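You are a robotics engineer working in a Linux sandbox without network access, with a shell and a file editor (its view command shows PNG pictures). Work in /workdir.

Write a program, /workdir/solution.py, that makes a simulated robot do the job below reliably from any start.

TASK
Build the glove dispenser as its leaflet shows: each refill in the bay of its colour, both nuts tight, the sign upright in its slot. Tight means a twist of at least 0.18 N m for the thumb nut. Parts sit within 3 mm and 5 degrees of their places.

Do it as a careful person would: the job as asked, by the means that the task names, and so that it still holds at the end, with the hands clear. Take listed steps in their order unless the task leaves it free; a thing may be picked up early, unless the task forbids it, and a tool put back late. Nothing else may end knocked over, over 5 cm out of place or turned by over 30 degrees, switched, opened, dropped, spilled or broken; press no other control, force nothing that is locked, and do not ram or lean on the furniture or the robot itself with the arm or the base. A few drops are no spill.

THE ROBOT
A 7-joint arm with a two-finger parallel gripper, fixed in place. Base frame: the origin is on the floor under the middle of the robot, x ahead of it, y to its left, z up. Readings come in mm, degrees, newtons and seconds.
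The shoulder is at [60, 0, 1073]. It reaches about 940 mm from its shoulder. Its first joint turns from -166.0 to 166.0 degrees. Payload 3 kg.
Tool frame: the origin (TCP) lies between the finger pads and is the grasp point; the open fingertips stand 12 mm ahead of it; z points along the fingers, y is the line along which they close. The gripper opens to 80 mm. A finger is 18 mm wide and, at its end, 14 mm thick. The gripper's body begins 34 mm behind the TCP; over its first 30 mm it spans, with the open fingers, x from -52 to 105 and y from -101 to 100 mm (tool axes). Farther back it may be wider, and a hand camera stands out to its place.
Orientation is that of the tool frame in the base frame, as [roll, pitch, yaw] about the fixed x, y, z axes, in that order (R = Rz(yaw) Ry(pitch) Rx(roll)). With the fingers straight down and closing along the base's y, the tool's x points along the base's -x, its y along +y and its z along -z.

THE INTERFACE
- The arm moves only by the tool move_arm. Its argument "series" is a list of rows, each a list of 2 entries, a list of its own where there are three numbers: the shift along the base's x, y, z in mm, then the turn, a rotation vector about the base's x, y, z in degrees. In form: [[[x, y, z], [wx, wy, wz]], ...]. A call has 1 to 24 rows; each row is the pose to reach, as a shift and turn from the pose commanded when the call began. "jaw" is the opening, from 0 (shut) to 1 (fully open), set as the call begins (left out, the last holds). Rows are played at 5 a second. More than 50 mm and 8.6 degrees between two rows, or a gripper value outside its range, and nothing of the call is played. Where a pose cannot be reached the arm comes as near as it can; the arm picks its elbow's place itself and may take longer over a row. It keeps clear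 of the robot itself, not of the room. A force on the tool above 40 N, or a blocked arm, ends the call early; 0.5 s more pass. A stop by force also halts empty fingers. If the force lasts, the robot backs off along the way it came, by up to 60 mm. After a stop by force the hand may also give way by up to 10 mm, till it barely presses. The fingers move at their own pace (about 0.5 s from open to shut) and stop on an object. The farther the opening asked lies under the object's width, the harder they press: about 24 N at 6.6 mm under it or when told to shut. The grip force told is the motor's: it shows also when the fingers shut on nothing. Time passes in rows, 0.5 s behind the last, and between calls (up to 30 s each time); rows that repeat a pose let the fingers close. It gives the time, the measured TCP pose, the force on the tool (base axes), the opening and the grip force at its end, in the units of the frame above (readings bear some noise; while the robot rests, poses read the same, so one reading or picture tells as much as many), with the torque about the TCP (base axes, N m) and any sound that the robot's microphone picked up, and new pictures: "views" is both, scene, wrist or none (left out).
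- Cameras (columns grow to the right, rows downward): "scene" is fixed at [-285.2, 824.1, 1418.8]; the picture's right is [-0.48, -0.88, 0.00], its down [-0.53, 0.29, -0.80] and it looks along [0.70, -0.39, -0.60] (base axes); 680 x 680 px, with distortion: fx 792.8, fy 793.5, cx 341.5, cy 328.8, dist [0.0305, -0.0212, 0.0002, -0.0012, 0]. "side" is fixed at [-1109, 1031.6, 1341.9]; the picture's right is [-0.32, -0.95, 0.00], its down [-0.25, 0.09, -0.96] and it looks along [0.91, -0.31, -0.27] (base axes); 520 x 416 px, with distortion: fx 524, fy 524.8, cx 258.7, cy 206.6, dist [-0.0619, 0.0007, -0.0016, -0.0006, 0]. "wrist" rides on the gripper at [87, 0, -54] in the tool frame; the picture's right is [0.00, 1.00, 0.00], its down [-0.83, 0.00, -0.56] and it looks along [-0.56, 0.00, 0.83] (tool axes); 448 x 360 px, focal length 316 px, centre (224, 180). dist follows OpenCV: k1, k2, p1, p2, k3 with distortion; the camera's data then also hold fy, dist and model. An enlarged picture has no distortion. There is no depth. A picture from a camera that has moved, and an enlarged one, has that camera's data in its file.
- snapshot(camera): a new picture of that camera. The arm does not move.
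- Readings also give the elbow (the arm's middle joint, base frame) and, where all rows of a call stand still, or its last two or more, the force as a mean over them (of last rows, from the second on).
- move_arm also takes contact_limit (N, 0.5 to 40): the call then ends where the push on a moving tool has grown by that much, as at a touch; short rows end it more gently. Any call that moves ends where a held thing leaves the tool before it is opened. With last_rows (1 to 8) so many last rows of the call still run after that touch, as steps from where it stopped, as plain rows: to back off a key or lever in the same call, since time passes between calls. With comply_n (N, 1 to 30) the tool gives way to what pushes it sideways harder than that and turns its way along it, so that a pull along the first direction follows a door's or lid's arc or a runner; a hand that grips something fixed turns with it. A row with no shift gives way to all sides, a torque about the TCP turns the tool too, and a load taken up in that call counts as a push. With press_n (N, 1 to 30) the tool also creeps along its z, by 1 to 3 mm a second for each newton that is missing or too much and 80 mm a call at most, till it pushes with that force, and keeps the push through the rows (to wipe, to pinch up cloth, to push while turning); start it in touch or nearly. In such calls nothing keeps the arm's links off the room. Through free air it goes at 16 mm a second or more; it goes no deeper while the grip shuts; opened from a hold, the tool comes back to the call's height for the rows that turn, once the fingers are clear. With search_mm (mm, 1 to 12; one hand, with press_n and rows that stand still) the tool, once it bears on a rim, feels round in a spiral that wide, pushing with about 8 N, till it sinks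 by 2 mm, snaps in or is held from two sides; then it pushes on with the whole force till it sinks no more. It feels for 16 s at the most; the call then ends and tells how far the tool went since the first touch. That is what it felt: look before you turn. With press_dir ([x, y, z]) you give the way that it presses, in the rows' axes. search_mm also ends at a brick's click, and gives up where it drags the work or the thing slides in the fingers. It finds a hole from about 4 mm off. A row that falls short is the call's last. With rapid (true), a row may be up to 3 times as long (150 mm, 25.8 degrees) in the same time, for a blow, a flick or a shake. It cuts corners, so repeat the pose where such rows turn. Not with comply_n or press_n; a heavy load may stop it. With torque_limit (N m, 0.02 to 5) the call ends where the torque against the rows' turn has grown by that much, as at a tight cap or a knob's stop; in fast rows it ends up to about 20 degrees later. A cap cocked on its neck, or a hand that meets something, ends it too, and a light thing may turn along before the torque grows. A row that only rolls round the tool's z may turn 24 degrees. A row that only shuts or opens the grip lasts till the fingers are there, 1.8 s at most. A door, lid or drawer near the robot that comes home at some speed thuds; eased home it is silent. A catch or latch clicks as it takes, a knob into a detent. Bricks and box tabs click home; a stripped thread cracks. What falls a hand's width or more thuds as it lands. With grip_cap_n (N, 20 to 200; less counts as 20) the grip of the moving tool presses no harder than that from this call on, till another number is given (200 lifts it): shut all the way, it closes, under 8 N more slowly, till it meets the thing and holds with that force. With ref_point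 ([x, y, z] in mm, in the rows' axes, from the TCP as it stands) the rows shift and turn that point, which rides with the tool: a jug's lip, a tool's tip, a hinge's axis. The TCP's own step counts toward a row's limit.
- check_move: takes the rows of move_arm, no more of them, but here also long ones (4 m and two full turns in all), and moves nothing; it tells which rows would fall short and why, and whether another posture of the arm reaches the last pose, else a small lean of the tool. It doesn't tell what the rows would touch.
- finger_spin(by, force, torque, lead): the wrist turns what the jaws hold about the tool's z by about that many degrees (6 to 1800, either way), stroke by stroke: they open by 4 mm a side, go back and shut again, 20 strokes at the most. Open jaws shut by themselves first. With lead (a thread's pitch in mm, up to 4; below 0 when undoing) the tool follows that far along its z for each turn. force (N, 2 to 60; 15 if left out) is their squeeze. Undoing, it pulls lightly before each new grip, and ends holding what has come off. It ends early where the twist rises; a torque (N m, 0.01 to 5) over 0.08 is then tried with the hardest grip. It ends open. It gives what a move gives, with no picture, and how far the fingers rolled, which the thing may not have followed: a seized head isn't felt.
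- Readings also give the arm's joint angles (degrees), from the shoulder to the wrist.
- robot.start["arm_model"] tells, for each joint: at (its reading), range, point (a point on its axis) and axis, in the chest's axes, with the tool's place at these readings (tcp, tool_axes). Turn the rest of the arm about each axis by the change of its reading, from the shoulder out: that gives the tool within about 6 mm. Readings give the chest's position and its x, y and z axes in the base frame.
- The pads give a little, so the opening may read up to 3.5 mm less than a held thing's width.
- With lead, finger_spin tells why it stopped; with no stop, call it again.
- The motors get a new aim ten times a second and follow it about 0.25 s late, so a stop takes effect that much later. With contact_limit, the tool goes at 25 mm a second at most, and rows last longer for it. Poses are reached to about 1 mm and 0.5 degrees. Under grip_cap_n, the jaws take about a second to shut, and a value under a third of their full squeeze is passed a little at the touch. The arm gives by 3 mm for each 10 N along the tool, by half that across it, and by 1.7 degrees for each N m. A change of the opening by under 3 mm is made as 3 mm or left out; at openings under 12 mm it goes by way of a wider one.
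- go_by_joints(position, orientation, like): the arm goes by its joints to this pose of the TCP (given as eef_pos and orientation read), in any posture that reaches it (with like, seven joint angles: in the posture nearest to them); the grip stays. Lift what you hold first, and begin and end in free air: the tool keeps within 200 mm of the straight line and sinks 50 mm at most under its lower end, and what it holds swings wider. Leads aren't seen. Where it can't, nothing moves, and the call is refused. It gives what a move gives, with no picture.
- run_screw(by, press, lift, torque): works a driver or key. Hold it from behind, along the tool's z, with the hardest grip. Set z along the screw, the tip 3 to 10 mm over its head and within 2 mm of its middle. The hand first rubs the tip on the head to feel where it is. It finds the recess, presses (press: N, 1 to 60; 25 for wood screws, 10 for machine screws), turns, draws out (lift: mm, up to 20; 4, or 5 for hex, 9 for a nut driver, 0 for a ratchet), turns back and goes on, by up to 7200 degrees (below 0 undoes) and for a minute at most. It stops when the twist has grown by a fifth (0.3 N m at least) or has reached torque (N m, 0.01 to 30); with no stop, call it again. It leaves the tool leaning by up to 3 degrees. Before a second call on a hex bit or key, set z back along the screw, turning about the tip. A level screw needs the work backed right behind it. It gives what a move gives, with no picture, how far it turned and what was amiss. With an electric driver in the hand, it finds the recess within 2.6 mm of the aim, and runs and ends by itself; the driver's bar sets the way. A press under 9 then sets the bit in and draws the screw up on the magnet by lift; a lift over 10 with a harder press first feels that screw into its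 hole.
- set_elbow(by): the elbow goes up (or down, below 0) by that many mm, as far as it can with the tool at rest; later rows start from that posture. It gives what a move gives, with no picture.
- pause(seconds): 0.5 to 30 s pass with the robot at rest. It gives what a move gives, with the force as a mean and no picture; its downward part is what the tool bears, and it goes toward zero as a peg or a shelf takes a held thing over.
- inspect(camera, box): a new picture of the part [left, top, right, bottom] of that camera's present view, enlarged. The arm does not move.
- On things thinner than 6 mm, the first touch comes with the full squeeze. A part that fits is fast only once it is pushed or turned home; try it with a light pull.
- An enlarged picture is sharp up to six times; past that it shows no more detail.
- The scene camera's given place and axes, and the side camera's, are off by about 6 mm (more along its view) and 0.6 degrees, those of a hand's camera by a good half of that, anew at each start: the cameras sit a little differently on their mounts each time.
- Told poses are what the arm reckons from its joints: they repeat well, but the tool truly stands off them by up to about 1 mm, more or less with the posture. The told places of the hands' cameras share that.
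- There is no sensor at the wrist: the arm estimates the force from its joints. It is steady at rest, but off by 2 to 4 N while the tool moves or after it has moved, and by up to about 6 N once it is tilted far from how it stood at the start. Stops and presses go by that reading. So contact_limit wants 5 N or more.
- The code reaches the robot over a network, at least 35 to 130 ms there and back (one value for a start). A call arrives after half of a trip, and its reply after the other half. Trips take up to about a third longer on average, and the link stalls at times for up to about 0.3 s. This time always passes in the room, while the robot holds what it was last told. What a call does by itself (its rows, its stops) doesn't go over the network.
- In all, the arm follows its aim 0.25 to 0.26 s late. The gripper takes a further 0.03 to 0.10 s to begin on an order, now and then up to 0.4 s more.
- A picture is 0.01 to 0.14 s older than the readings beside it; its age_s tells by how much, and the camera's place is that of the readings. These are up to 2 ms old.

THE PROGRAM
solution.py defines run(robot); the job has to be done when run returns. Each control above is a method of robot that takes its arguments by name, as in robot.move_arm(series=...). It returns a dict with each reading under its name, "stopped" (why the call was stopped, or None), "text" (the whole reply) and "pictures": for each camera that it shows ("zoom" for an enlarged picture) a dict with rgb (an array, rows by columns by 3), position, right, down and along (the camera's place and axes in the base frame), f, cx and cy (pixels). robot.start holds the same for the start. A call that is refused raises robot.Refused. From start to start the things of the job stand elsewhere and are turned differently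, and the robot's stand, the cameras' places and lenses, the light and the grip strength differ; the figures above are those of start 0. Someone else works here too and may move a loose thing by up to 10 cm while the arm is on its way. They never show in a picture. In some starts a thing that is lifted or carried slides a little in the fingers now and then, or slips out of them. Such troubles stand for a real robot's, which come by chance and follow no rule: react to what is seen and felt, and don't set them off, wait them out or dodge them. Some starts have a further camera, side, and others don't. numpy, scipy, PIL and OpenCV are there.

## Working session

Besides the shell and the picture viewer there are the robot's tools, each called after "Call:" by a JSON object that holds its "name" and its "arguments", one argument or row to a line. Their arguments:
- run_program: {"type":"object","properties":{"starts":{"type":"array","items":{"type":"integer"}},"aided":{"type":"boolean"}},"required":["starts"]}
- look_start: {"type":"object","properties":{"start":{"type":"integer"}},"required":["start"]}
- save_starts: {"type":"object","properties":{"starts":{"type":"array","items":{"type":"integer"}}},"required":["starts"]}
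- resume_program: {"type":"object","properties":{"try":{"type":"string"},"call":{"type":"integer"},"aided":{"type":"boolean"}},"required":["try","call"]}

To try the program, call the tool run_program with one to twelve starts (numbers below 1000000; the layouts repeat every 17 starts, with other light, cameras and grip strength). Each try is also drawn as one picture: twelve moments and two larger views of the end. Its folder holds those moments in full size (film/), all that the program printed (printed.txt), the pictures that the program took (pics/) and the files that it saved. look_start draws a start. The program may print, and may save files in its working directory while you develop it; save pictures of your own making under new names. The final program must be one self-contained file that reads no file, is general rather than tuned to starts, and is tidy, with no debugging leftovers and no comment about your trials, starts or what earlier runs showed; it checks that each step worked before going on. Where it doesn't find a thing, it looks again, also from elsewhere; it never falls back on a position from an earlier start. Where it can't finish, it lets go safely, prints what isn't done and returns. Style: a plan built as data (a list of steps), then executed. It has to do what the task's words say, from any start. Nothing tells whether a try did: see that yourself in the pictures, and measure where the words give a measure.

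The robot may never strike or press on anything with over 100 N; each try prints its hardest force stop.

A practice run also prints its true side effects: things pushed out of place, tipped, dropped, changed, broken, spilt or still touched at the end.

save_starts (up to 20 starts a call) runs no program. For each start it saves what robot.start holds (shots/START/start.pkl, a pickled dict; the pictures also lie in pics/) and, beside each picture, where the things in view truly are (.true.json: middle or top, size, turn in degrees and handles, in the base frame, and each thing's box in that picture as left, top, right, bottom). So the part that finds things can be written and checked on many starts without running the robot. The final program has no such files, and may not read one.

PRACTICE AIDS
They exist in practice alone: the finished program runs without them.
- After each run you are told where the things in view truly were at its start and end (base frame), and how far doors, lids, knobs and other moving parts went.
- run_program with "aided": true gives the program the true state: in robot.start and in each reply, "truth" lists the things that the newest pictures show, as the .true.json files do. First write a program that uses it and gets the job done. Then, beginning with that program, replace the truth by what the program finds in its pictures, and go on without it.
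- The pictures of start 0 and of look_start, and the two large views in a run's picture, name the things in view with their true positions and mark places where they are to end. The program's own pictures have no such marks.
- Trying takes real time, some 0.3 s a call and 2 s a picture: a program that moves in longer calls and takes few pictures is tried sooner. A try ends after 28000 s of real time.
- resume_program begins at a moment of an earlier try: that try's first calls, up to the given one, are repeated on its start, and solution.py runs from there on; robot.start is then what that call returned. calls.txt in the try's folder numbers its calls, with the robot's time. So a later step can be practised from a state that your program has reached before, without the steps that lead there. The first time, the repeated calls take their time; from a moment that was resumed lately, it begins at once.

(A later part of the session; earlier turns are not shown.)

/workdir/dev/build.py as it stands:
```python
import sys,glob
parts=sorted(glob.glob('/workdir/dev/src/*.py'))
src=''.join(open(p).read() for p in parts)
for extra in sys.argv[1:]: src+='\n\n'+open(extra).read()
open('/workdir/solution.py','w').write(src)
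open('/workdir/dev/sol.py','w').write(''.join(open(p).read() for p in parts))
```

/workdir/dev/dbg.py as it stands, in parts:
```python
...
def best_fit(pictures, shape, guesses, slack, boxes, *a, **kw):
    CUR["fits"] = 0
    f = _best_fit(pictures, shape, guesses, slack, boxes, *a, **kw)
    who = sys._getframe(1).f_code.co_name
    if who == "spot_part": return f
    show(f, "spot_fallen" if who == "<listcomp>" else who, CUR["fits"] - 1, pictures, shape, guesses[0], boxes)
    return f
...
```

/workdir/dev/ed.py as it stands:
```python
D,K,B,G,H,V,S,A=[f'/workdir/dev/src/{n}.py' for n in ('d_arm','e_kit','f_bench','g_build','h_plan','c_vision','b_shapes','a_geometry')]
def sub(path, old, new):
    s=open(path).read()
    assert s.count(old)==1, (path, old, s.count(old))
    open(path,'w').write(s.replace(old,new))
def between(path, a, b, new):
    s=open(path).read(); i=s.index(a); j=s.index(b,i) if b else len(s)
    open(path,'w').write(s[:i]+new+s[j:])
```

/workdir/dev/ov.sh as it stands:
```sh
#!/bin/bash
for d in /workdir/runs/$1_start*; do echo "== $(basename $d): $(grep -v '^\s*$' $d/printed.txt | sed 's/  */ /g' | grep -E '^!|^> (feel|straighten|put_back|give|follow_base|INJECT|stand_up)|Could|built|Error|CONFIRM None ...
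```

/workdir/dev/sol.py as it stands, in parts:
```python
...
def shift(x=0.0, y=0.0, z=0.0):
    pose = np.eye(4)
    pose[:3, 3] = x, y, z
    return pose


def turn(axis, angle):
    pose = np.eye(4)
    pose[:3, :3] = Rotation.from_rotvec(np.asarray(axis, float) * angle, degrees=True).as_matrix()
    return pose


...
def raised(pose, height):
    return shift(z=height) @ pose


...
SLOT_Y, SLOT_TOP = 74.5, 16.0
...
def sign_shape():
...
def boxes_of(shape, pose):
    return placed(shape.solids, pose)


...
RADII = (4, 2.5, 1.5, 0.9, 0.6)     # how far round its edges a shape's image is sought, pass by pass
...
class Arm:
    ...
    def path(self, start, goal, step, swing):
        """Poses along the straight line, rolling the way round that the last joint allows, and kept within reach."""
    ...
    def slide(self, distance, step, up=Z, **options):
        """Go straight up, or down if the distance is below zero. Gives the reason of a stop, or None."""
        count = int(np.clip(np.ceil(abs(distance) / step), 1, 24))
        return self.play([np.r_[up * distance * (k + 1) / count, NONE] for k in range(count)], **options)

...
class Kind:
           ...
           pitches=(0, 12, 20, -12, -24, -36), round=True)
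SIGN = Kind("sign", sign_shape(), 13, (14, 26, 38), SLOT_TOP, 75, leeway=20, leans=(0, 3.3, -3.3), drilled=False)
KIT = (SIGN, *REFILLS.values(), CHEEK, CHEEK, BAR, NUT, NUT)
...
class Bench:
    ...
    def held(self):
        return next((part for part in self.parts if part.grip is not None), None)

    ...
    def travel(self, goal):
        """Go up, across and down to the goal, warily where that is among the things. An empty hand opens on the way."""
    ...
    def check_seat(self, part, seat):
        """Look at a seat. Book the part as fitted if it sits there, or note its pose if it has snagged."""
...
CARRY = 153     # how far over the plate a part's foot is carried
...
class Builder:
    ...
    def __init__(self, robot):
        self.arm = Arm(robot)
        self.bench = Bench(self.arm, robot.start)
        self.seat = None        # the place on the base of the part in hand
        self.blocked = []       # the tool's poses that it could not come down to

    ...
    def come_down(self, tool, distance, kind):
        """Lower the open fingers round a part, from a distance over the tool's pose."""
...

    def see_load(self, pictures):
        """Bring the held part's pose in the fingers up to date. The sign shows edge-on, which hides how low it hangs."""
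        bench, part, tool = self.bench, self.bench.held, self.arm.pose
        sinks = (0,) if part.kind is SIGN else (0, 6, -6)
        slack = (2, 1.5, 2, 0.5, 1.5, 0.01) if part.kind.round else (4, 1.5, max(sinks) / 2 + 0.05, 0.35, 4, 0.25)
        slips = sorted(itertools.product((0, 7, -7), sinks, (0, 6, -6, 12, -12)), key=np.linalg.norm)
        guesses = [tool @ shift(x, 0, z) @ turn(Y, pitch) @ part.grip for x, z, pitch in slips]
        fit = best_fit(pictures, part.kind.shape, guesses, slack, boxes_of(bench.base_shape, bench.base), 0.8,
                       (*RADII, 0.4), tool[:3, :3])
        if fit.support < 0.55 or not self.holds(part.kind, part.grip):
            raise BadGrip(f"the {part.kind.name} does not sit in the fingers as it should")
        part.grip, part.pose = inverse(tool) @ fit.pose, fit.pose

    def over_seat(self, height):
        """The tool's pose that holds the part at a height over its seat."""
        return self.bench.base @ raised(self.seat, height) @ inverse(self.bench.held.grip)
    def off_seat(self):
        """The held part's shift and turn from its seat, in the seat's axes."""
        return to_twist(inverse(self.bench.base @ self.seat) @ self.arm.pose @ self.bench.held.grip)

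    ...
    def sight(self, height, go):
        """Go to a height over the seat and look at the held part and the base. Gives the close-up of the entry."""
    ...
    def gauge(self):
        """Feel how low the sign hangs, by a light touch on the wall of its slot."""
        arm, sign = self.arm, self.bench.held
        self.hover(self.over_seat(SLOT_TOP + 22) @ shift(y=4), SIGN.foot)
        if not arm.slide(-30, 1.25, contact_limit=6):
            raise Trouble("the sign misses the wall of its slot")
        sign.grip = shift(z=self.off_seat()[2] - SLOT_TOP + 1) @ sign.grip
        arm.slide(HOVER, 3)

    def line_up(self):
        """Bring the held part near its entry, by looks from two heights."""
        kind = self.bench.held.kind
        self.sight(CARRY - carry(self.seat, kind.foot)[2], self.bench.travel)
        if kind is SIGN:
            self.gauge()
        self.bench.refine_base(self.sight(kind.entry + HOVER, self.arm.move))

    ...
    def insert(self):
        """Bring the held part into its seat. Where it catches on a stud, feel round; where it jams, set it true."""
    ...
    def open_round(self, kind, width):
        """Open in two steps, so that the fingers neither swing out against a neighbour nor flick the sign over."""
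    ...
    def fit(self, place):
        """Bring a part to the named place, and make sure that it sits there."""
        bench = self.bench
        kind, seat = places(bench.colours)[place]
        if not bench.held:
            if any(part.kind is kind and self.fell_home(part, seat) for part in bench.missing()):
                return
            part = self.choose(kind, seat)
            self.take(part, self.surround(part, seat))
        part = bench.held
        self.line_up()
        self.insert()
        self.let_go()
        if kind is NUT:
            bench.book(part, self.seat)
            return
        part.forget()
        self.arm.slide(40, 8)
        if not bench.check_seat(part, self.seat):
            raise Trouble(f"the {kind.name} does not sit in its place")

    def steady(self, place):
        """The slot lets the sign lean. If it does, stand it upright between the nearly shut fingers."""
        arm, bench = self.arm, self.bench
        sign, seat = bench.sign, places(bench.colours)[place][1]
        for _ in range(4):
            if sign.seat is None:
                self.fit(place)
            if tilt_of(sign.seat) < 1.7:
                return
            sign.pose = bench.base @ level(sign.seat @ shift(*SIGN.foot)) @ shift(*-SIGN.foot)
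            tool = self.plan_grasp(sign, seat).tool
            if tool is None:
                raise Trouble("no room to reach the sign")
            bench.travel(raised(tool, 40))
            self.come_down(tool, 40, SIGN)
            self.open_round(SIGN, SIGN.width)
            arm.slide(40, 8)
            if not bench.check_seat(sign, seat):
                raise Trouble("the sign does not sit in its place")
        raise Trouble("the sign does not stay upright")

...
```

```bash
cd /workdir && grep -h "GRASP sign" runs/04[256]_start*/printed.txt runs/03[67]_start*/printed.txt | sed 's/.*grip \(\[[^]]*\]\) pitch \([0-9]*\).*/\1 \2/' | sed 's/  */ /g; s/-0\./0./g' | sort | uniq -c | sort -rn; for k in cheek "refill" "keeper bar"; do echo $k; grep -h "GRASP.*$k" runs/04[256]_start*/printed.txt | sed 's/.*grip \(\[[^]]*\]\) pitch \([0-9]*\).*/\1 \2/' | sed 's/  */ /g; s/-0\./0./g' | sort | uniq -c | sort -rn | head -6; done; grep -B12 "held thing left" runs/04[256]_start*/printed.txt runs/03[67]_start*/printed.txt | grep "> take" | sed 's/.*> take //' | sort | uniq -c; cat dev/slides.py | head -30
```

```text
    159 [ 0. 14. 54.5] 0
     12 [0. 14. 56.83] 14
      3 [ 0. 14. 54.5] 7
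cheek
    159 [0. 0. 25.5] 0
    103 [0. 0. 26.67] 7
refill
    188 [ 0. 0. 31.5] 0
     29 [ 0. 14. 31.5] 0
     26 [0. 0. 32.67] 7
     25 [0. 0. 33.83] 14
     21 [0. 14. 32.67] 7
     15 [ 0. 28. 31.5] 0
keeper bar
     77 [ 0. 50. 9.] 0
     27 [ 0. 42. 10.17] 7
      7 [ 0. 42. 9.] 0
      4 blue refill
      5 cheek
      2 green refill
      2 keeper bar
      2 orange refill
import sys,re,glob,numpy as np
for b in sys.argv[1:]:
  for d in sorted(glob.glob(f'/workdir/runs/{b}_*'),key=lambda s:int(s.split('start')[-1])):
    L=open(d+'/printed.txt').read().splitlines(); cur=''; phase=''; g=''
    for l in L:
        if l.startswith('> fit '): cur=l[6:]
        if l.startswith('> '): phase=l[2:].split()[0]
        if l.startswith(' GRASP'): g=re.sub(r'\s+',' ',l[l.find('grip'):l.find('posture')])
        m=re.match(r' FIT(\d+) (\w+) x(\d+) sup (\S+) col (\S+) seen (\S+) moved \[(.*?)\]',l)
        if m and m[2]=='see_load' and phase in('line_up','centre_camera') and cur!='sign':
            mv=np.array(m[7].split(),float)
            if np.linalg.norm(mv[1:3])>3 or abs(mv[3])>1.5: print(d.split('/')[-1],cur,'F'+m[1],'x'+m[3],m[4],np.round(mv,1).tolist(),g)
```

```bash
cd /workdir && grep -h -B3 "> gauge" runs/04[256]_start*/printed.txt runs/03[67]_start*/printed.txt | grep see_load | awk '{print $5}' | sort -n | uniq -c | tr '\n' ';'; echo; grep -h -A22 "> gauge" runs/04[256]_start*/printed.txt runs/03[67]_start*/printed.txt | grep see_load | awk '{print $5}' | sort -n | uniq -c | tr '\n' ';'
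python - <<'EOF'
import sys; sys.path.insert(0,'/workdir/dev')
from ed import *
between(G,'''    def see_load(self, pictures):''','''        if fit.support < 0.55 or not self.holds''','''    def see_load(self, pictures):
        """Bring the held part's pose in the fingers up to date.

        The sign shows edge-on, which tells only roughly how low it hangs. Once that has been felt, it is kept.
        """
        bench, part, tool = self.bench, self.bench.held, self.arm.pose
        sinks, give, enough = (0, 6, -6), 3, 0.8
        if part.kind is SIGN:
            sinks, give, enough = (0,) if self.gauged else (0, 7, 14, 21, 28), 0.05, 0.92
        slack = (2, 1.5, 2, 0.5, 1.5, 0.01) if part.kind.round else (4, 1.5, give, 0.35, 4, 0.25)
        slips = sorted(itertools.product((0, 7, -7), sinks, (0, 6, -6, 12, -12)), key=np.linalg.norm)
        guesses = [tool @ shift(x, 0, z) @ turn(Y, pitch) @ part.grip for x, z, pitch in slips]
        fit = best_fit(pictures, part.kind.shape, guesses, slack, boxes_of(bench.base_shape, bench.base), enough,
                       (*RADII, 0.4), tool[:3, :3])
''')
sub(G,'''        self.blocked = []  ''','''        self.gauged = False     # whether it has been felt how low the part in hand hangs
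        self.blocked = []  ''')
sub(G,'''        sign.grip = shift(z=self.off_seat()[2] - SLOT_TOP + 1) @ sign.grip
''','''        sign.grip, self.gauged = shift(z=self.off_seat()[2] - SLOT_TOP + 1) @ sign.grip, True
''')
sub(G,'''        kind = self.bench.held.kind
        self.sight(CARRY''','''        kind, self.gauged = self.bench.held.kind, False
        self.sight(CARRY''')
sub(K,'''SIGN = Kind("sign", sign_shape(), 13, (14, 26, 38), SLOT_TOP, 75, leeway=20, leans=(0, 3.3, -3.3), drilled=False)''',
'''SIGN = Kind("sign", sign_shape(), 23, (14, 26, 38), SLOT_TOP, 75, leeway=20, leans=(0, 3.3, -3.3),
            pitches=(0, 7, 14, 20, -8), drilled=False)''')
sub(G,'''        self.arm.slide(40, 8)
        if not bench.check_seat(part, self.seat):''','''        self.arm.slide(50, 8)
        if not bench.check_seat(part, self.seat):''')
sub(G,'''            bench.travel(raised(tool, 40))
            self.come_down(tool, 40, SIGN)
            self.open_round(SIGN, SIGN.width)
            arm.slide(40, 8)''','''            bench.travel(raised(tool, 50))
            self.come_down(tool, 50, SIGN)
            self.open_round(SIGN, SIGN.width)
            arm.slide(50, 8)''')
EOF
python dev/build.py dev/dbg.py; grep -n "> fit sign" -A3 runs/046_start118/printed.txt | cut -c1-120;  grep -n "> fit sign" -B3 runs/046_start118/printed.txt | cut -c1-120; grep -n "> fit sign" -B3 runs/046_start121/printed.txt | cut -c1-120
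```

```text
      1 0.73;      1 0.79;      1 0.80;      1 0.82;      1 0.84;      1 0.85;      1 0.86;      1 0.87;      1 0.88;      1 0.89;      2 0.90;      4 0.91;      2 0.92;      3 0.93;      2 0.94;      2 0.95;      4 0.96;      3 0.97;      5 0.98;     14 0.99;      8 1.00;
      1 0.79;      1 0.83;      1 0.90;      3 0.91;      1 0.92;      1 0.93;      1 0.94;      2 0.95;      2 0.96;      4 0.97;      9 0.98;     13 0.99;     20 1.00;825:> fit sign
826-> survey
827- PARTS [('sign', [877.1, 193.0, 792.4])]
828- GRASP sign cost 1.47 gap 22.0 grip [-0.   14.   56.83] pitch 14 posture [ 26.72 -15.45] [ 105.72 -100.23]
822- FIT90 refit_base x1 sup 0.85 col 0.70 seen 0.31 moved [ 0.18 -0.15 -0.43 -0.   -0.01 -0.04] at [555.36 372.88 732.0
823- FIT91 pose_at_seat x1 sup 0.81 col 1.00 seen 1.00 moved [ 0.07 -0.23  0.13  0.31 -0.23 -0.  ] at [661.23 322.26 822
824- SEAT thumb nut [ 0.07 -0.23  0.13  0.31 -0.23 -0.  ]
825:> fit sign
794- FIT89 refit_base x9 sup 0.77 col 0.93 seen 0.31 moved [ 0.03  0.33  0.16 -0.01 -0.02 -0.27] at [425.   445.61 732.2
795- FIT90 pose_at_seat x1 sup 0.62 col 1.00 seen 1.00 moved [ 0.07 -0.18  0.02 -0.21  0.49  0.  ] at [531.69 396.75 823
796- SEAT thumb nut [ 0.07 -0.18  0.02 -0.21  0.49  0.  ]
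797:> fit sign
```

Call:
{"name": "run_program", "arguments": {
  "starts": [127,128,129,130,131,132,133,134,135,136,137,138]
}}

```text
start 127: the program ran to its end; ended at 1110 s after 718 calls; force stops 0; side effects: none; picture: runs/047_start127/film.png
truly, at the start (base frame, mm): dispenser base middle [476.0, 437.0, 774.0], turned 29.0 degrees; side cheek middle [282.0, 650.0, 760.0], turned -47.0 degrees; side cheek middle [337.0, 591.0, 760.0], turned -47.0 degrees; blue glove refill middle [378.0, 775.0, 760.0], turned -47.0 degrees; green glove refill middle [423.0, 727.0, 760.0], turned -47.0 degrees; orange glove refill middle [469.0, 679.0, 760.0], turned -47.0 degrees; keeper bar middle [652.0, 264.0, 729.0], turned 41.0 degrees; gloves sign middle [762.0, 237.0, 791.0], turned 41.0 degrees; thumb nut middle [665.0, 158.0, 731.0], turned -49.0 degrees; thumb nut middle [620.0, 118.0, 731.0], turned -49.0 degrees
truly, at the end (base frame, mm): dispenser base middle [476.0, 437.0, 774.0], turned 29.0 degrees; side cheek middle [382.0, 383.0, 768.0], turned 29.0 degrees; side cheek middle [572.0, 490.0, 768.0], turned 30.0 degrees; blue glove refill middle [425.0, 407.0, 768.0], turned 29.0 degrees; green glove refill middle [477.0, 437.0, 768.0], turned 30.0 degrees; orange glove refill middle [530.0, 466.0, 768.0], turned 29.0 degrees; keeper bar middle [455.0, 476.0, 810.0], turned -151.0 degrees; gloves sign middle [440.0, 502.0, 799.0], turned 29.0 degrees; thumb nut middle [550.0, 529.0, 822.0], turned -82.0 degrees; thumb nut middle [360.0, 422.0, 822.0], turned 132.0 degrees
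truly, parts that move: upper organiser drawer slides from 0 (shut) to 145 (open) mm: 0 at the start, 0 to 0 on the way, 0 at the end; lower organiser drawer slides from 0 (shut) to 145 (open) mm: 0 at the start, 0 to 0 on the way, 0 at the end

start 128: the program ran to its end; ended at 1035 s after 710 calls; force stops 0; side effects: none; picture: runs/047_start128/film.png
truly, at the start (base frame, mm): dispenser base middle [338.0, 371.0, 774.0], turned 73.0 degrees; side cheek middle [91.0, 542.0, 760.0], turned -46.0 degrees; side cheek middle [147.0, 484.0, 760.0], turned -46.0 degrees; blue glove refill middle [185.0, 669.0, 760.0], turned -46.0 degrees; green glove refill middle [231.0, 622.0, 760.0], turned -46.0 degrees; orange glove refill middle [277.0, 575.0, 760.0], turned -46.0 degrees; keeper bar middle [515.0, 208.0, 729.0], turned 40.0 degrees; gloves sign middle [625.0, 178.0, 791.0], turned 40.0 degrees; thumb nut middle [526.0, 102.0, 731.0], turned -50.0 degrees; thumb nut middle [480.0, 63.0, 731.0], turned -50.0 degrees; dispenser fittings tray middle [546.0, 171.0, 729.0], turned -50.0 degrees
truly, at the end (base frame, mm): dispenser base middle [338.0, 370.0, 774.0], turned 73.0 degrees; side cheek middle [370.0, 475.0, 768.0], turned -107.0 degrees; side cheek middle [306.0, 266.0, 768.0], turned -107.0 degrees; blue glove refill middle [320.0, 313.0, 768.0], turned -107.0 degrees; green glove refill middle [337.0, 370.0, 768.0], turned -107.0 degrees; orange glove refill middle [356.0, 428.0, 768.0], turned -107.0 degrees; keeper bar middle [296.0, 383.0, 810.0], turned 73.0 degrees; gloves sign middle [266.0, 392.0, 799.0], turned 73.0 degrees; thumb nut middle [328.0, 488.0, 822.0], turned -86.0 degrees; thumb nut middle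 [263.0, 279.0, 822.0], turned -105.0 degrees; dispenser fittings tray middle [546.0, 171.0, 729.0], turned -50.0 degrees
truly, parts that move: upper organiser drawer slides from 0 (shut) to 145 (open) mm: 0 at the start, 0 to 0 on the way, 0 at the end; lower organiser drawer slides from 0 (shut) to 145 (open) mm: 0 at the start, 0 to 0 on the way, 0 at the end

start 129: the program ran to its end; ended at 1061 s after 728 calls; force stops 0; side effects: none; picture: runs/047_start129/film.png
truly, at the start (base frame, mm): dispenser base middle [382.0, 492.0, 774.0], turned -157.0 degrees; side cheek middle [96.0, 637.0, 760.0], turned -47.0 degrees; side cheek middle [150.0, 578.0, 760.0], turned -47.0 degrees; blue glove refill middle [192.0, 762.0, 760.0], turned -47.0 degrees; green glove refill middle [237.0, 714.0, 760.0], turned -47.0 degrees; orange glove refill middle [282.0, 665.0, 760.0], turned -47.0 degrees; keeper bar middle [527.0, 295.0, 729.0], turned 28.0 degrees; gloves sign middle [628.0, 242.0, 791.0], turned 28.0 degrees; thumb nut middle [515.0, 189.0, 731.0], turned -62.0 degrees; thumb nut middle [462.0, 161.0, 731.0], turned -62.0 degrees; refill tray middle [180.0, 660.0, 725.0], turned -47.0 degrees
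truly, at the end (base frame, mm): dispenser base middle [384.0, 492.0, 774.0], turned -157.0 degrees; side cheek middle [484.0, 537.0, 768.0], turned 23.0 degrees; side cheek middle [284.0, 449.0, 768.0], turned 24.0 degrees; blue glove refill middle [439.0, 516.0, 768.0], turned 23.0 degrees; green glove refill middle [384.0, 492.0, 768.0], turned 24.0 degrees; orange glove refill middle [328.0, 468.0, 768.0], turned 24.0 degrees; keeper bar middle [401.0, 453.0, 810.0], turned 23.0 degrees; gloves sign middle [413.0, 424.0, 799.0], turned -157.0 degrees; thumb nut middle [301.0, 409.0, 822.0], turned 51.0 degrees; thumb nut middle [501.0, 495.0, 822.0], turned -59.0 degrees; refill tray middle [180.0, 660.0, 725.0], turned -47.0 degrees
truly, parts that move: upper organiser drawer slides from 0 (shut) to 145 (open) mm: 0 at the start, 0 to 0 on the way, 0 at the end; lower organiser drawer slides from 0 (shut) to 145 (open) mm: 0 at the start, 0 to 0 on the way, 0 at the end

start 130: the program ran to its end; ended at 1191 s after 811 calls; force stops 0; side effects: none; picture: runs/047_start130/film.png
truly, at the start (base frame, mm): dispenser base middle [318.0, 563.0, 774.0], turned -48.0 degrees; side cheek middle [6.0, 664.0, 760.0], turned -48.0 degrees; side cheek middle [59.0, 605.0, 760.0], turned -48.0 degrees; blue glove refill middle [104.0, 788.0, 760.0], turned -48.0 degrees; green glove refill middle [149.0, 739.0, 760.0], turned -48.0 degrees; orange glove refill middle [193.0, 690.0, 760.0], turned -48.0 degrees; keeper bar middle [479.0, 406.0, 729.0], turned 38.0 degrees; gloves sign middle [588.0, 374.0, 791.0], turned 38.0 degrees; thumb nut middle [487.0, 300.0, 731.0], turned -52.0 degrees; thumb nut middle [440.0, 263.0, 731.0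], turned -52.0 degrees; dispenser fittings tray middle [509.0, 369.0, 729.0], turned -52.0 degrees
truly, at the end (base frame, mm): dispenser base middle [319.0, 561.0, 774.0], turned -48.0 degrees; side cheek middle [246.0, 644.0, 768.0], turned 131.0 degrees; side cheek middle [392.0, 480.0, 768.0], turned -48.0 degrees; blue glove refill middle [279.0, 607.0, 768.0], turned 132.0 degrees; green glove refill middle [319.0, 562.0, 768.0], turned 132.0 degrees; orange glove refill middle [359.0, 518.0, 768.0], turned -48.0 degrees; keeper bar middle [352.0, 591.0, 810.0], turned 132.0 degrees; gloves sign middle [374.0, 611.0, 799.0], turned 132.0 degrees; thumb nut middle [424.0, 509.0, 822.0], turned -70.0 degrees; thumb nut middle [279.0, 672.0, 822.0], turned 96.0 degrees; dispenser fittings tray middle [517.0, 359.0, 729.0], turned -51.0 degrees
truly, parts that move: upper organiser drawer slides from 0 (shut) to 145 (open) mm: 0 at the start, 0 to 0 on the way, 0 at the end; lower organiser drawer slides from 0 (shut) to 145 (open) mm: 0 at the start, 0 to 0 on the way, 0 at the end

start 131: the program ran to its end; ended at 1077 s after 717 calls; force stops 0; side effects: none; picture: runs/047_start131/film.png
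truly, at the start (base frame, mm): dispenser base middle [297.0, 553.0, 774.0], turned -155.0 degrees; side cheek middle [16.0, 692.0, 760.0], turned -47.0 degrees; side cheek middle [71.0, 634.0, 760.0], turned -47.0 degrees; blue glove refill middle [111.0, 818.0, 760.0], turned -47.0 degrees; green glove refill middle [157.0, 770.0, 760.0], turned -47.0 degrees; orange glove refill middle [202.0, 722.0, 760.0], turned -47.0 degrees; keeper bar middle [423.0, 342.0, 729.0], turned 51.0 degrees; gloves sign middle [536.0, 334.0, 791.0], turned 51.0 degrees; thumb nut middle [454.0, 240.0, 731.0], turned -39.0 degrees; thumb nut middle [416.0, 193.0, 731.0], turned -39.0 degrees; dispenser fittings tray middle [460.0, 312.0, 729.0], turned -39.0 degrees; loose stack of plastic gloves middle [730.0, 238.0, 723.0], its own corners [[642.0, 245.0, 722.0], [734.0, 149.0, 723.0], [826.0, 255.0, 723.0], [719.0, 333.0, 722.0]], 100% lying open
truly, at the end (base frame, mm): dispenser base middle [297.0, 553.0, 774.0], turned -154.0 degrees; side cheek middle [396.0, 600.0, 768.0], turned 25.0 degrees; side cheek middle [199.0, 506.0, 768.0], turned 26.0 degrees; blue glove refill middle [352.0, 579.0, 768.0], turned 26.0 degrees; green glove refill middle [297.0, 553.0, 768.0], turned 26.0 degrees; orange glove refill middle [244.0, 527.0, 768.0], turned 26.0 degrees; keeper bar middle [316.0, 514.0, 810.0], turned -154.0 degrees; gloves sign middle [330.0, 487.0, 799.0], turned -154.0 degrees; thumb nut middle [218.0, 466.0, 822.0], turned 42.0 degrees; thumb nut middle [415.0, 561.0, 822.0], turned -117.0 degrees; dispenser fittings tray middle [460.0, 312.0, 729.0], turned -39.0 degrees; loose stack of plastic gloves middle [730.0, 238.0, 723.0], its own corners [[642.0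, 245.0, 722.0], [734.0, 149.0, 723.0], [826.0, 255.0, 723.0], [719.0, 333.0, 722.0]], 100% lying open
truly, parts that move: upper organiser drawer slides from 0 (shut) to 145 (open) mm: 0 at the start, 0 to 0 on the way, 0 at the end; lower organiser drawer slides from 0 (shut) to 145 (open) mm: 0 at the start, 0 to 0 on the way, 0 at the end

start 132: the program ran to its end; ended at 1069 s after 691 calls; force stops 0; side effects: none; picture: runs/047_start132/film.png
truly, at the start (base frame, mm): dispenser base middle [442.0, 470.0, 774.0], turned -49.0 degrees; side cheek middle [209.0, 657.0, 760.0], turned -41.0 degrees; side cheek middle [270.0, 605.0, 760.0], turned -41.0 degrees; blue glove refill middle [291.0, 792.0, 760.0], turned -41.0 degrees; green glove refill middle [341.0, 749.0, 760.0], turned -41.0 degrees; orange glove refill middle [391.0, 706.0, 760.0], turned -41.0 degrees; keeper bar middle [621.0, 326.0, 729.0], turned 48.0 degrees; gloves sign middle [733.0, 313.0, 791.0], turned 48.0 degrees; thumb nut middle [647.0, 223.0, 731.0], turned -42.0 degrees; thumb nut middle [607.0, 178.0, 731.0], turned -42.0 degrees
truly, at the end (base frame, mm): dispenser base middle [440.0, 470.0, 774.0], turned -49.0 degrees; side cheek middle [370.0, 552.0, 768.0], turned 131.0 degrees; side cheek middle [512.0, 387.0, 768.0], turned -49.0 degrees; blue glove refill middle [402.0, 515.0, 768.0], turned -49.0 degrees; green glove refill middle [440.0, 470.0, 768.0], turned 131.0 degrees; orange glove refill middle [479.0, 424.0, 768.0], turned -50.0 degrees; keeper bar middle [474.0, 498.0, 810.0], turned 131.0 degrees; gloves sign middle [496.0, 518.0, 799.0], turned 131.0 degrees; thumb nut middle [545.0, 416.0, 822.0], turned -75.0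 degrees; thumb nut middle [402.0, 581.0, 822.0], turned 132.0 degrees
truly, parts that move: upper organiser drawer slides from 0 (shut) to 145 (open) mm: 0 at the start, 0 to 0 on the way, 0 at the end; lower organiser drawer slides from 0 (shut) to 145 (open) mm: 0 at the start, 0 to 0 on the way, 0 at the end

start 133: the program ran to its end; ended at 1061 s after 684 calls; force stops 0; side effects: none; picture: runs/047_start133/film.png
truly, at the start (base frame, mm): dispenser base middle [421.0, 531.0, 774.0], turned -39.0 degrees; side cheek middle [127.0, 660.0, 760.0], turned -45.0 degrees; side cheek middle [183.0, 604.0, 760.0], turned -45.0 degrees; blue glove refill middle [219.0, 789.0, 760.0], turned -45.0 degrees; green glove refill middle [265.0, 742.0, 760.0], turned -45.0 degrees; orange glove refill middle [312.0, 695.0, 760.0], turned -45.0 degrees; keeper bar middle [571.0, 348.0, 729.0], turned 52.0 degrees; gloves sign middle [684.0, 342.0, 791.0], turned 52.0 degrees; thumb nut middle [603.0, 247.0, 731.0], turned -38.0 degrees; thumb nut middle [567.0, 199.0, 731.0], turned -38.0 degrees; refill tray middle [210.0, 687.0, 725.0], turned -45.0 degrees; dispenser fittings tray middle [609.0, 319.0, 729.0], turned -38.0 degrees
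truly, at the end (base frame, mm): dispenser base middle [421.0, 527.0, 774.0], turned -40.0 degrees; side cheek middle [337.0, 598.0, 768.0], turned 140.0 degrees; side cheek middle [504.0, 456.0, 768.0], turned 140.0 degrees; blue glove refill middle [375.0, 566.0, 768.0], turned -40.0 degrees; green glove refill middle [420.0, 527.0, 768.0], turned -40.0 degrees; orange glove refill middle [466.0, 489.0, 768.0], turned 140.0 degrees; keeper bar middle [450.0, 562.0, 810.0], turned 140.0 degrees; gloves sign middle [468.0, 585.0, 799.0], turned 140.0 degrees; thumb nut middle [532.0, 491.0, 822.0], turned -81.0 degrees; thumb nut middle [365.0, 631.0, 822.0], turned -140.0 degrees; refill tray middle [210.0, 687.0, 725.0], turned -45.0 degrees; dispenser fittings tray middle [609.0, 319.0, 729.0], turned -38.0 degrees
truly, parts that move: upper organiser drawer slides from 0 (shut) to 145 (open) mm: 0 at the start, 0 to 0 on the way, 0 at the end; lower organiser drawer slides from 0 (shut) to 145 (open) mm: 0 at the start, 0 to 0 on the way, 0 at the end

start 134: the program ran to its end; ended at 1057 s after 708 calls; force stops 0; side effects: none; picture: runs/047_start134/film.png
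truly, at the start (base frame, mm): dispenser base middle [498.0, 463.0, 774.0], turned 24.0 degrees; side cheek middle [198.0, 562.0, 760.0], turned -44.0 degrees; side cheek middle [255.0, 507.0, 760.0], turned -44.0 degrees; blue glove refill middle [288.0, 693.0, 760.0], turned -44.0 degrees; green glove refill middle [335.0, 647.0, 760.0], turned -44.0 degrees; orange glove refill middle [382.0, 601.0, 760.0], turned -44.0 degrees; keeper bar middle [604.0, 258.0, 729.0], turned 55.0 degrees; gloves sign middle [717.0, 258.0, 791.0], turned 55.0 degrees; thumb nut middle [642.0, 158.0, 731.0], turned -35.0 degrees; thumb nut middle [608.0, 109.0, 731.0], turned -35.0 degrees; refill tray middle [281.0, 591.0, 725.0], turned -44.0 degrees
truly, at the end (base frame, mm): dispenser base middle [498.0, 462.0, 774.0], turned 24.0 degrees; side cheek middle [399.0, 417.0, 768.0], turned 24.0 degrees; side cheek middle [598.0, 507.0, 768.0], turned 25.0 degrees; blue glove refill middle [445.0, 438.0, 768.0], turned 24.0 degrees; green glove refill middle [499.0, 462.0, 768.0], turned 24.0 degrees; orange glove refill middle [554.0, 487.0, 768.0], turned 24.0 degrees; keeper bar middle [481.0, 503.0, 810.0], turned 25.0 degrees; gloves sign middle [468.0, 530.0, 799.0], turned 24.0 degrees; thumb nut middle [580.0, 547.0, 822.0], turned -83.0 degrees; thumb nut middle [381.0, 458.0, 822.0], turned -164.0 degrees; refill tray middle [281.0, 591.0, 725.0], turned -44.0 degrees
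truly, parts that move: upper organiser drawer slides from 0 (shut) to 145 (open) mm: 0 at the start, 0 to 0 on the way, 0 at the end; lower organiser drawer slides from 0 (shut) to 145 (open) mm: 0 at the start, 0 to 0 on the way, 0 at the end

start 135: the program ran to its end; ended at 1129 s after 731 calls; force stops 0; side effects: none; picture: runs/047_start135/film.png
truly, at the start (base frame, mm): dispenser base middle [553.0, 375.0, 774.0], turned -48.0 degrees; side cheek middle [330.0, 586.0, 760.0], turned -47.0 degrees; side cheek middle [384.0, 527.0, 760.0], turned -47.0 degrees; blue glove refill middle [427.0, 711.0, 760.0], turned -47.0 degrees; green glove refill middle [471.0, 662.0, 760.0], turned -47.0 degrees; orange glove refill middle [516.0, 614.0, 760.0], turned -47.0 degrees; keeper bar middle [775.0, 248.0, 729.0], turned 27.0 degrees; gloves sign middle [875.0, 194.0, 791.0], turned 27.0 degrees; thumb nut middle [762.0, 143.0, 731.0], turned -63.0 degrees; thumb nut middle [708.0, 115.0, 731.0], turned -63.0 degrees
truly, at the end (base frame, mm): dispenser base middle [553.0, 376.0, 774.0], turned -49.0 degrees; side cheek middle [481.0, 459.0, 768.0], turned 131.0 degrees; side cheek middle [625.0, 295.0, 768.0], turned 131.0 degrees; blue glove refill middle [513.0, 422.0, 768.0], turned -49.0 degrees; green glove refill middle [553.0, 377.0, 768.0], turned -49.0 degrees; orange glove refill middle [593.0, 332.0, 768.0], turned -49.0 degrees; keeper bar middle [587.0, 405.0, 810.0], turned 131.0 degrees; gloves sign middle [609.0, 426.0, 799.0], turned 131.0 degrees; thumb nut middle [658.0, 324.0, 822.0], turned -95.0 degrees; thumb nut middle [514.0, 487.0, 822.0], turned -163.0 degrees
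truly, parts that move: upper organiser drawer slides from 0 (shut) to 145 (open) mm: 0 at the start, 0 to 0 on the way, 0 at the end; lower organiser drawer slides from 0 (shut) to 145 (open) mm: 0 at the start, 0 to 0 on the way, 0 at the end

start 136: the program ran to its end; ended at 3718 s after 2248 calls; force stops 0; side effects: none; picture: runs/047_start136/film.png
truly, at the start (base frame, mm): dispenser base middle [435.0, 480.0, 774.0], turned -47.0 degrees; side cheek middle [195.0, 643.0, 760.0], turned -41.0 degrees; side cheek middle [255.0, 591.0, 760.0], turned -41.0 degrees; blue glove refill middle [277.0, 778.0, 760.0], turned -41.0 degrees; green glove refill middle [327.0, 735.0, 760.0], turned -41.0 degrees; orange glove refill middle [377.0, 692.0, 760.0], turned -41.0 degrees; keeper bar middle [622.0, 351.0, 729.0], turned 37.0 degrees; gloves sign middle [730.0, 315.0, 791.0], turned 37.0 degrees; thumb nut middle [626.0, 245.0, 731.0], turned -53.0 degrees; thumb nut middle [578.0, 209.0, 731.0], turned -53.0 degrees
truly, at the end (base frame, mm): dispenser base middle [434.0, 479.0, 774.0], turned -47.0 degrees; side cheek middle [360.0, 559.0, 768.0], turned 133.0 degrees; side cheek middle [508.0, 399.0, 768.0], turned 134.0 degrees; blue glove refill middle [394.0, 522.0, 768.0], turned -47.0 degrees; green glove refill middle [435.0, 479.0, 768.0], turned -47.0 degrees; orange glove refill middle [475.0, 435.0, 768.0], turned -47.0 degrees; keeper bar middle [467.0, 508.0, 810.0], turned 133.0 degrees; gloves sign middle [562.0, 610.0, 722.0], turned 123.0 degrees; thumb nut middle [541.0, 429.0, 822.0], turned -79.0 degrees; thumb nut middle [392.0, 588.0, 822.0], turned 92.0 degrees; refill tray middle [276.0,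 676.0, 725.0], turned -41.0 degrees
truly, parts that move: upper organiser drawer slides from 0 (shut) to 145 (open) mm: 0 at the start, 0 to 0 on the way, 0 at the end; lower organiser drawer slides from 0 (shut) to 145 (open) mm: 0 at the start, 0 to 0 on the way, 0 at the end

start 137: the program ran to its end; ended at 1246 s after 805 calls; force stops 0; side effects: none; picture: runs/047_start137/film.png
truly, at the start (base frame, mm): dispenser base middle [266.0, 627.0, 774.0], turned 45.0 degrees; side cheek middle [-45.0, 710.0, 760.0], turned -47.0 degrees; side cheek middle [9.0, 651.0, 760.0], turned -47.0 degrees; blue glove refill middle [52.0, 834.0, 760.0], turned -47.0 degrees; green glove refill middle [97.0, 786.0, 760.0], turned -47.0 degrees; orange glove refill middle [141.0, 737.0, 760.0], turned -47.0 degrees; keeper bar middle [423.0, 500.0, 729.0], turned 39.0 degrees; gloves sign middle [532.0, 469.0, 791.0], turned 39.0 degrees; thumb nut middle [432.0, 394.0, 731.0], turned -51.0 degrees; thumb nut middle [386.0, 356.0, 731.0], turned -51.0 degrees
truly, at the end (base frame, mm): dispenser base middle [267.0, 626.0, 774.0], turned 45.0 degrees; side cheek middle [343.0, 704.0, 768.0], turned 46.0 degrees; side cheek middle [190.0, 549.0, 768.0], turned 45.0 degrees; blue glove refill middle [224.0, 584.0, 768.0], turned 46.0 degrees; green glove refill middle [267.0, 626.0, 768.0], turned 45.0 degrees; orange glove refill middle [310.0, 669.0, 768.0], turned 45.0 degrees; keeper bar middle [236.0, 657.0, 810.0], turned -135.0 degrees; gloves sign middle [214.0, 679.0, 799.0], turned 45.0 degrees; thumb nut middle [312.0, 734.0, 822.0], turned 86.0 degrees; thumb nut middle [158.0, 580.0, 822.0], turned 140.0 degrees
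truly, parts that move: upper organiser drawer slides from 0 (shut) to 145 (open) mm: 0 at the start, 0 to 0 on the way, 0 at the end; lower organiser drawer slides from 0 (shut) to 145 (open) mm: 0 at the start, 0 to 0 on the way, 0 at the end

start 138: the program ran to its end; ended at 1095 s after 686 calls; force stops 0; side effects: none; picture: runs/047_start138/film.png
truly, at the start (base frame, mm): dispenser base middle [422.0, 446.0, 774.0], turned -46.0 degrees; side cheek middle [206.0, 652.0, 760.0], turned -46.0 degrees; side cheek middle [261.0, 594.0, 760.0], turned -46.0 degrees; blue glove refill middle [300.0, 779.0, 760.0], turned -46.0 degrees; green glove refill middle [346.0, 732.0, 760.0], turned -46.0 degrees; orange glove refill middle [391.0, 685.0, 760.0], turned -46.0 degrees; keeper bar middle [624.0, 339.0, 729.0], turned 54.0 degrees; gloves sign middle [737.0, 338.0, 791.0], turned 54.0 degrees; thumb nut middle [660.0, 239.0, 731.0], turned -36.0 degrees; thumb nut middle [625.0, 191.0, 731.0], turned -36.0 degrees; refill tray middle [290.0, 678.0, 725.0], turned -46.0 degrees
truly, at the end (base frame, mm): dispenser base middle [422.0, 445.0, 774.0], turned -46.0 degrees; side cheek middle [347.0, 524.0, 768.0], turned 134.0 degrees; side cheek middle [498.0, 368.0, 768.0], turned 134.0 degrees; blue glove refill middle [380.0, 489.0, 768.0], turned -46.0 degrees; green glove refill middle [423.0, 446.0, 768.0], turned -46.0 degrees; orange glove refill middle [464.0, 403.0, 768.0], turned -45.0 degrees; keeper bar middle [454.0, 476.0, 810.0], turned 134.0 degrees; gloves sign middle [476.0, 497.0, 799.0], turned 134.0 degrees; thumb nut middle [530.0, 398.0, 822.0], turned -89.0 degrees; thumb nut middle [378.0,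 554.0, 822.0], turned -128.0 degrees; refill tray middle [290.0, 678.0, 725.0], turned -46.0 degrees
truly, parts that move: upper organiser drawer slides from 0 (shut) to 145 (open) mm: 0 at the start, 0 to 0 on the way, 0 at the end; lower organiser drawer slides from 0 (shut) to 145 (open) mm: 0 at the start, 0 to 0 on the way, 0 at the end
```

```bash
cd /workdir; dev/ov.sh 047 | cut -c1-420; n=$(grep -n "> fit sign" runs/047_start136/printed.txt | head -1 | cut -d: -f1); sed -n "$n,+75p" runs/047_start136/printed.txt | grep -v "pause" | sed 's/  */ /g' | cut -c1-230
```

```text
== 047_start127: The dispenser is built.|
== 047_start128: > straighten|The dispenser is built.|
== 047_start129: The dispenser is built.|
== 047_start130: > straighten|> feel_round|> straighten|> feel_round|! line_up: stopped in row 4: the held thing left the tool|FALLEN None|! surround: the sign is not where it was|The dispenser is built.|
== 047_start131: > straighten|The dispenser is built.|
== 047_start132: > straighten|! surround: the thumb nut is not where it was|The dispenser is built.|
== 047_start133: > straighten|! follow_nut: BaseMoved the thumb nut is not where it was|> follow_base|The dispenser is built.|
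== 047_start134: > straighten|The dispenser is built.|
== 047_start135: ! fit: the sign does not sit in its place|The dispenser is built.|
== 047_start136: ! line_up: stopped in row 13: the held thing left the tool|3  FALLEN None|! survey: nowhere to be seen: sign|3  FALLEN None|! survey: nowhere to be seen: sign|3  FALLEN None|! survey: nowhere to be seen: sign|3  FALLEN None|! survey: nowhere to be seen: sign|3  FALLEN None|! survey: nowhere to be seen: sign|3  FALLEN None|! survey: nowhere to be seen: sign|3  FALLEN None|
== 047_start137: > straighten|! line_up: stopped in row 14: the held thing left the tool|The dispenser is built.|
== 047_start138: The dispenser is built.|
> fit sign
> survey
 PARTS [('sign', [728.0, 315.7, 791.1])]
 GRASP sign cost 0.28 gap 22.0 grip [ 0. 14. 44.5] pitch 0 posture [ 81.61 -11.42] [127.09 -83.11]
> surround sign
 GRASP sign cost 0.28 gap 22.0 grip [ 0. 14. 44.5] pitch 0 posture [ 81.61 -11.42] [127.09 -83.11]
 #611 t945 move_a 8 [[202.7, -128.2, -84.4], [1.9, -8.3, 50.4]] {'jaw': 1.0} -> [716.3, 307.0, 895.7] F[-1.2, -1.5, 0.7] g80.0/0.0 q[10, 44, 20, 82, -17, 57, -2] 
 FIT90 see_loose x9 sup 0.79 col 1.00 seen 0.83 moved [-0.15 -1.86 0. 0.01 -0.15 0.16] at [729.63 316.65 791.07] yaw 126.66 pics [613]
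 GRASP sign cost 0.17 gap 22.0 grip [ 0. 14. 44.5] pitch 0 posture [ 79.74 -11.57] [127.09 -83.11]
 #614 t948 move_a 2 [[2.3, 1.1, -17.2], [0.0, -0.2, 0.4]] {'jaw': 0.28, 'contact_limit': 12} -> [718.3, 308.6, 878.6] F[-1.0, 0.7, 4.0] g22.0/0.1 q[10, 46, 20, 81, -17, 56, -3] 
 FIT91 see_loose x9 sup 0.77 col 1.00 seen 0.71 moved [ 0.03 0.22 0. 0.02 0.12 -0.06] at [729.44 316.54 791.07] yaw 126.60 pics [616]
 #617 t952 move_a 9 [[-0.0, -0.0, -42.9], [0.0, 0.0, 0.0]] {'contact_limit': 7} -> [718.3, 308.6, 834.7] F[1.6, -1.1, 2.0] g22.0/0.0 q[11, 50, 19, 81, -18, 52, -2] 
> take sign
 #618 t953 move_a 2 [[0.0, 0.0, 0.0], [0.0, 0.0, 0.0]] {'jaw': 0.0} -> [719.0, 308.1, 835.2] F[-0.5, -2.2, 3.0] g4.0/34.9 q[10, 50, 19, 81, -18, 52, -2] 
 #619 t954 move_a 5 [[0.0, 0.0, 25.0], [0.0, 0.0, 0.0]] -> [719.0, 308.3, 860.4] F[-0.3, -2.1, -0.5] g4.0/35.6 q[10, 48, 20, 81, -17, 54, -3] 
> line_up
 #620 t956 move_a 6 [[0.0, 0.0, 136.5], [0.0, 0.0, 0.0]] -> [718.4, 308.4, 997.3] F[0.6, -1.3, 0.4] g4.0/35.0 q[10, 38, 22, 77, -14, 68, -5] 
 #621 t959 move_a 14 [[-202.4, 230.3, -0.6], [0.1, -0.3, 96.4]] -> [518.9, 535.6, 996.7] F[-0.2, 0.0, 1.5] g0.0/27.7 q[18, 39, 42, 84, -27, 68, -68] stopped in row 13: the held thing left the tool; the commanded pose is now the me
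 TEXT wrist_torque: [-0.03, -0.17, -0.15] | heard: thud | stopped in row 13: the held thing left the tool; the commanded pose is now the measured one
! line_up: Trouble stopped in row 13: the held thing left the tool; the commanded pose is now the measured one
> recover
 #623 t961 move_a 2 [[0.0, 0.0, 0.0], [0.0, 0.0, 0.0]] {'jaw': 0.15} -> [518.8, 535.8, 996.8] F[-1.0, 0.6, 2.1] g12.0/0.0 q[18, 39, 42, 83, -27, 68, -68] 
 #624 t962 move_a 1 [[0.0, 0.0, 5.0], [0.0, 0.0, 0.0]] -> [519.0, 535.7, 1001.8] F[-1.3, 1.9, 2.3] g12.0/0.1 q[18, 39, 42, 83, -27, 68, -68] 
> fit sign
> check_seat sign
 #625 t963 move_a 3 [[-13.3, -24.4, 15.3], [-6.1, -5.4, -0.0]] {'jaw': 1.0} -> [506.0, 511.4, 1017.5] F[0.7, 0.1, 1.8] g80.0/0.1 q[19, 33, 41, 89, -31, 71, -66] 
 FIT92 refit_base x1 sup 0.84 col 1.00 seen 0.57 moved [ 0.08 -0.32 -0.5 0.01 -0.04 0.11] at [433.17 479.43 731.59] yaw -46.82 pics [627]
 #628 t968 move_a 11 [[-30.3, -4.3, -0.2], [-0.0, -0.1, -70.0]] {'jaw': 1.0} -> [475.4, 506.7, 1017.3] F[0.6, -0.9, 3.0] g80.0/0.1 q[26, 30, 32, 88, -17, 75, -2] 
 FIT93 refit_base x9 sup 0.73 col 1.00 seen 0.42 moved [-0.22 0.45 0.25 -0. -0.03 0.11] at [433.35 479.9 731.83] yaw -46.72 pics [631]
 FIT94 pose_at_seat x11 sup 0.26 col 0.75 seen 0.91 moved [ 2.21 -2.09 -0.21 -0.34 2.29 0.13] at [490.6 531.06 799.08] yaw 43.41 pics [627, 631]
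 SEAT sign None
 #632 t974 move_a 8 [[-13.0, 16.6, -0.1], [0.1, -0.0, -46.2]] {'jaw': 1.0} -> [462.4, 523.8, 1016.8] F[0.2, -0.3, 2.9] g80.0/0.0 q[30, 29, 26, 89, -8, 72, 41] 
 FIT95 refit_base x9 sup 0.76 col 1.00 seen 0.41 moved [-0.01 0.12 -0.29 -0.02 -0.01 -0.23] at [433.43 479.99 731.54] yaw -46.94 pics [634]
 #635 t979 move_a 11 [[23.5, -18.9, 0.2], [0.0, 0.2, 70.0]] {'jaw': 1.0} -> [485.7, 504.6, 1016.7] F[-0.1, 0.2, 0.9] g80.0/0.0 q[23, 31, 35, 88, -22, 75, -23] 
 FIT96 refit_base x9 sup 0.78 col 1.00 seen 0.41 moved [ 0.18 -0.45 0.34 -0. -0.02 0.16] at [433.23 479.55 731.88] yaw -46.79 pics [637]
 FIT97 pose_at_seat x11 sup 0.12 col 0.33 seen 0.97 moved [-0.87 2.85 7.55 -6.89 0.63 -0.63] at [484.9 532.19 806.85] yaw 42.54 pics [634, 637]
 SEAT sign None
> survey
 #638 t984 move_a 6 [[-17.1, -9.7, 5.4], [-5.6, 2.0, -35.5]] {'jaw': 1.0} -> [468.4, 495.1, 1022.3] F[0.6, 0.7, -0.4] g80.0/0.0 q[27, 31, 30, 84, -14, 83, 9] 
> spot_fallen sign
 #641 t987 move_a 2 [[15.3, 18.4, 24.2], [-2.9, 2.8, -0.1]] {'jaw': 1.0} -> [484.1, 512.6, 1045.7] F[-1.0, -1.0, 1.2] g80.0/0.1 q[32, 40, 29, 67, -16, 96, 8] 
 #644 t994 move_a 11 [[44.8, -73.5, -36.5], [14.8, -1.3, 69.2]] {'jaw': 1.0} -> [528.4, 440.0, 1009.4] F[0.7, -1.0, 2.1] g80.0/0.0 q[10, 25, 39, 100, -22, 64, -63] 
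 #647 t1000 move_a 20 [[-117.7, 97.5, -0.2], [0.2, -0.2, -140.1]] {'jaw': 1.0} -> [410.9, 537.8, 1009.8] F[-0.5, -2.8, 1.6] g80.0/0.1 q[33, 22, 26, 101, -6, 61, 80] 
 FIT98 spot_fallen x5 sup 0.44 col 0.88 seen 0.73 moved [ 0.14 -0.25 0.02 -0.32 -0.09 0.12] at [487.29 509.98 783.45] yaw -137.16 pics [643, 646, 649]
 FIT99 spot_fallen x5 sup 0.42 col 0.91 seen 0.74 moved [ 0.03 -0.95 0.33 -1.36 -0.09 0.12] at [474.08 524.07 783.69] yaw -136.38 pics [643, 646, 649]
 FIT100 spot_fallen x5 sup 0.28 col 0.50 seen 0.91 moved [ 1.65 0.9 2.16 -0.03 0.21 -0.37] at [545.38 690.44 800.65] yaw -143.63 pics [643, 646, 649]
 FIT101 spot_fallen x5 sup 0.28 col 0.50 seen 0.91 moved [-1.63 -0.89 2.14 0.02 -0.22 -0.39] at [545.4 690.46 800.64] yaw 36.36 pics [643, 646, 649]
 FIT102 spot_fallen x5 sup 0.13 col 0.91 seen 0.92 moved [ 0.03 -0.52 0.53 -0.42 -0.01 0.02] at [456.81 534.26 885.86] yaw -45.60 pics [643, 646, 649]
 FIT103 spot_fallen x5 sup 0.14 col 0.91 seen 0.92 moved [-0.02 0.54 0.62 0.41 0.05 -0.02] at [456.81 534.3 885.86] yaw 134.39 pics [643, 646, 649]
 FALLEN None
 #650 t1008 move_a 15 [[-276.0, 46.2, 50.0], [-5.9, 10.0, 102.4]] {'jaw': 1.0} -> [134.5, 583.5, 1060.0] F[0.3, -1.1, 1.1] g80.0/0.0 q[43, 22, 46, 96, -14, 83, 10] 
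 #654 t1016 move_a 16 [[473.1, -368.0, -0.1], [-0.3, -0.2, -61.0]] {'jaw': 1.0} -> [608.0, 215.7, 1059.2] F[1.3, -0.6, 1.5] g80.0/0.1 q[6, 17, 18, 96, -5, 82, 3] 
 #657 t1020 move_a 9 [[-186.1, 248.7, 0.6], [0.1, -0.1, 30.3]] {'jaw': 1.0} -> [421.9, 464.1, 1060.3] F[2.6, 0.0, 1.5] g80.0/0.0 q[23, 19, 34, 96, -10, 82, 7] 
 #660 t1025 move_a 10 [[-274.9, 213.8, -10.6], [5.7, -2.2, 31.0]] {'jaw': 1.0} -> [146.8, 677.8, 1049.3] F[-1.2, 0.2, 1.8] g80.0/0.0 q[54, 38, 41, 75, -23, 84, 12] 
 #664 t1032 move_a 19 [[548.8, -427.4, 0.3], [-0.0, 0.0, -61.3]] {'jaw': 1.0} -> [696.1, 249.9, 1049.6] F[-0.8, 0.9, 1.7] g80.0/0.1 q[7, 32, 20, 76, -10, 82, 5] 
 #667 t1037 move_a 11 [[-215.8, 289.2, 0.0], [-0.3, -0.1, 30.4]] {'jaw': 1.0} -> [479.6, 539.8, 1050.0] F[1.6, -0.5, 1.9] g80.0/0.1 q[31, 35, 30, 75, -16, 83, 8] 
```

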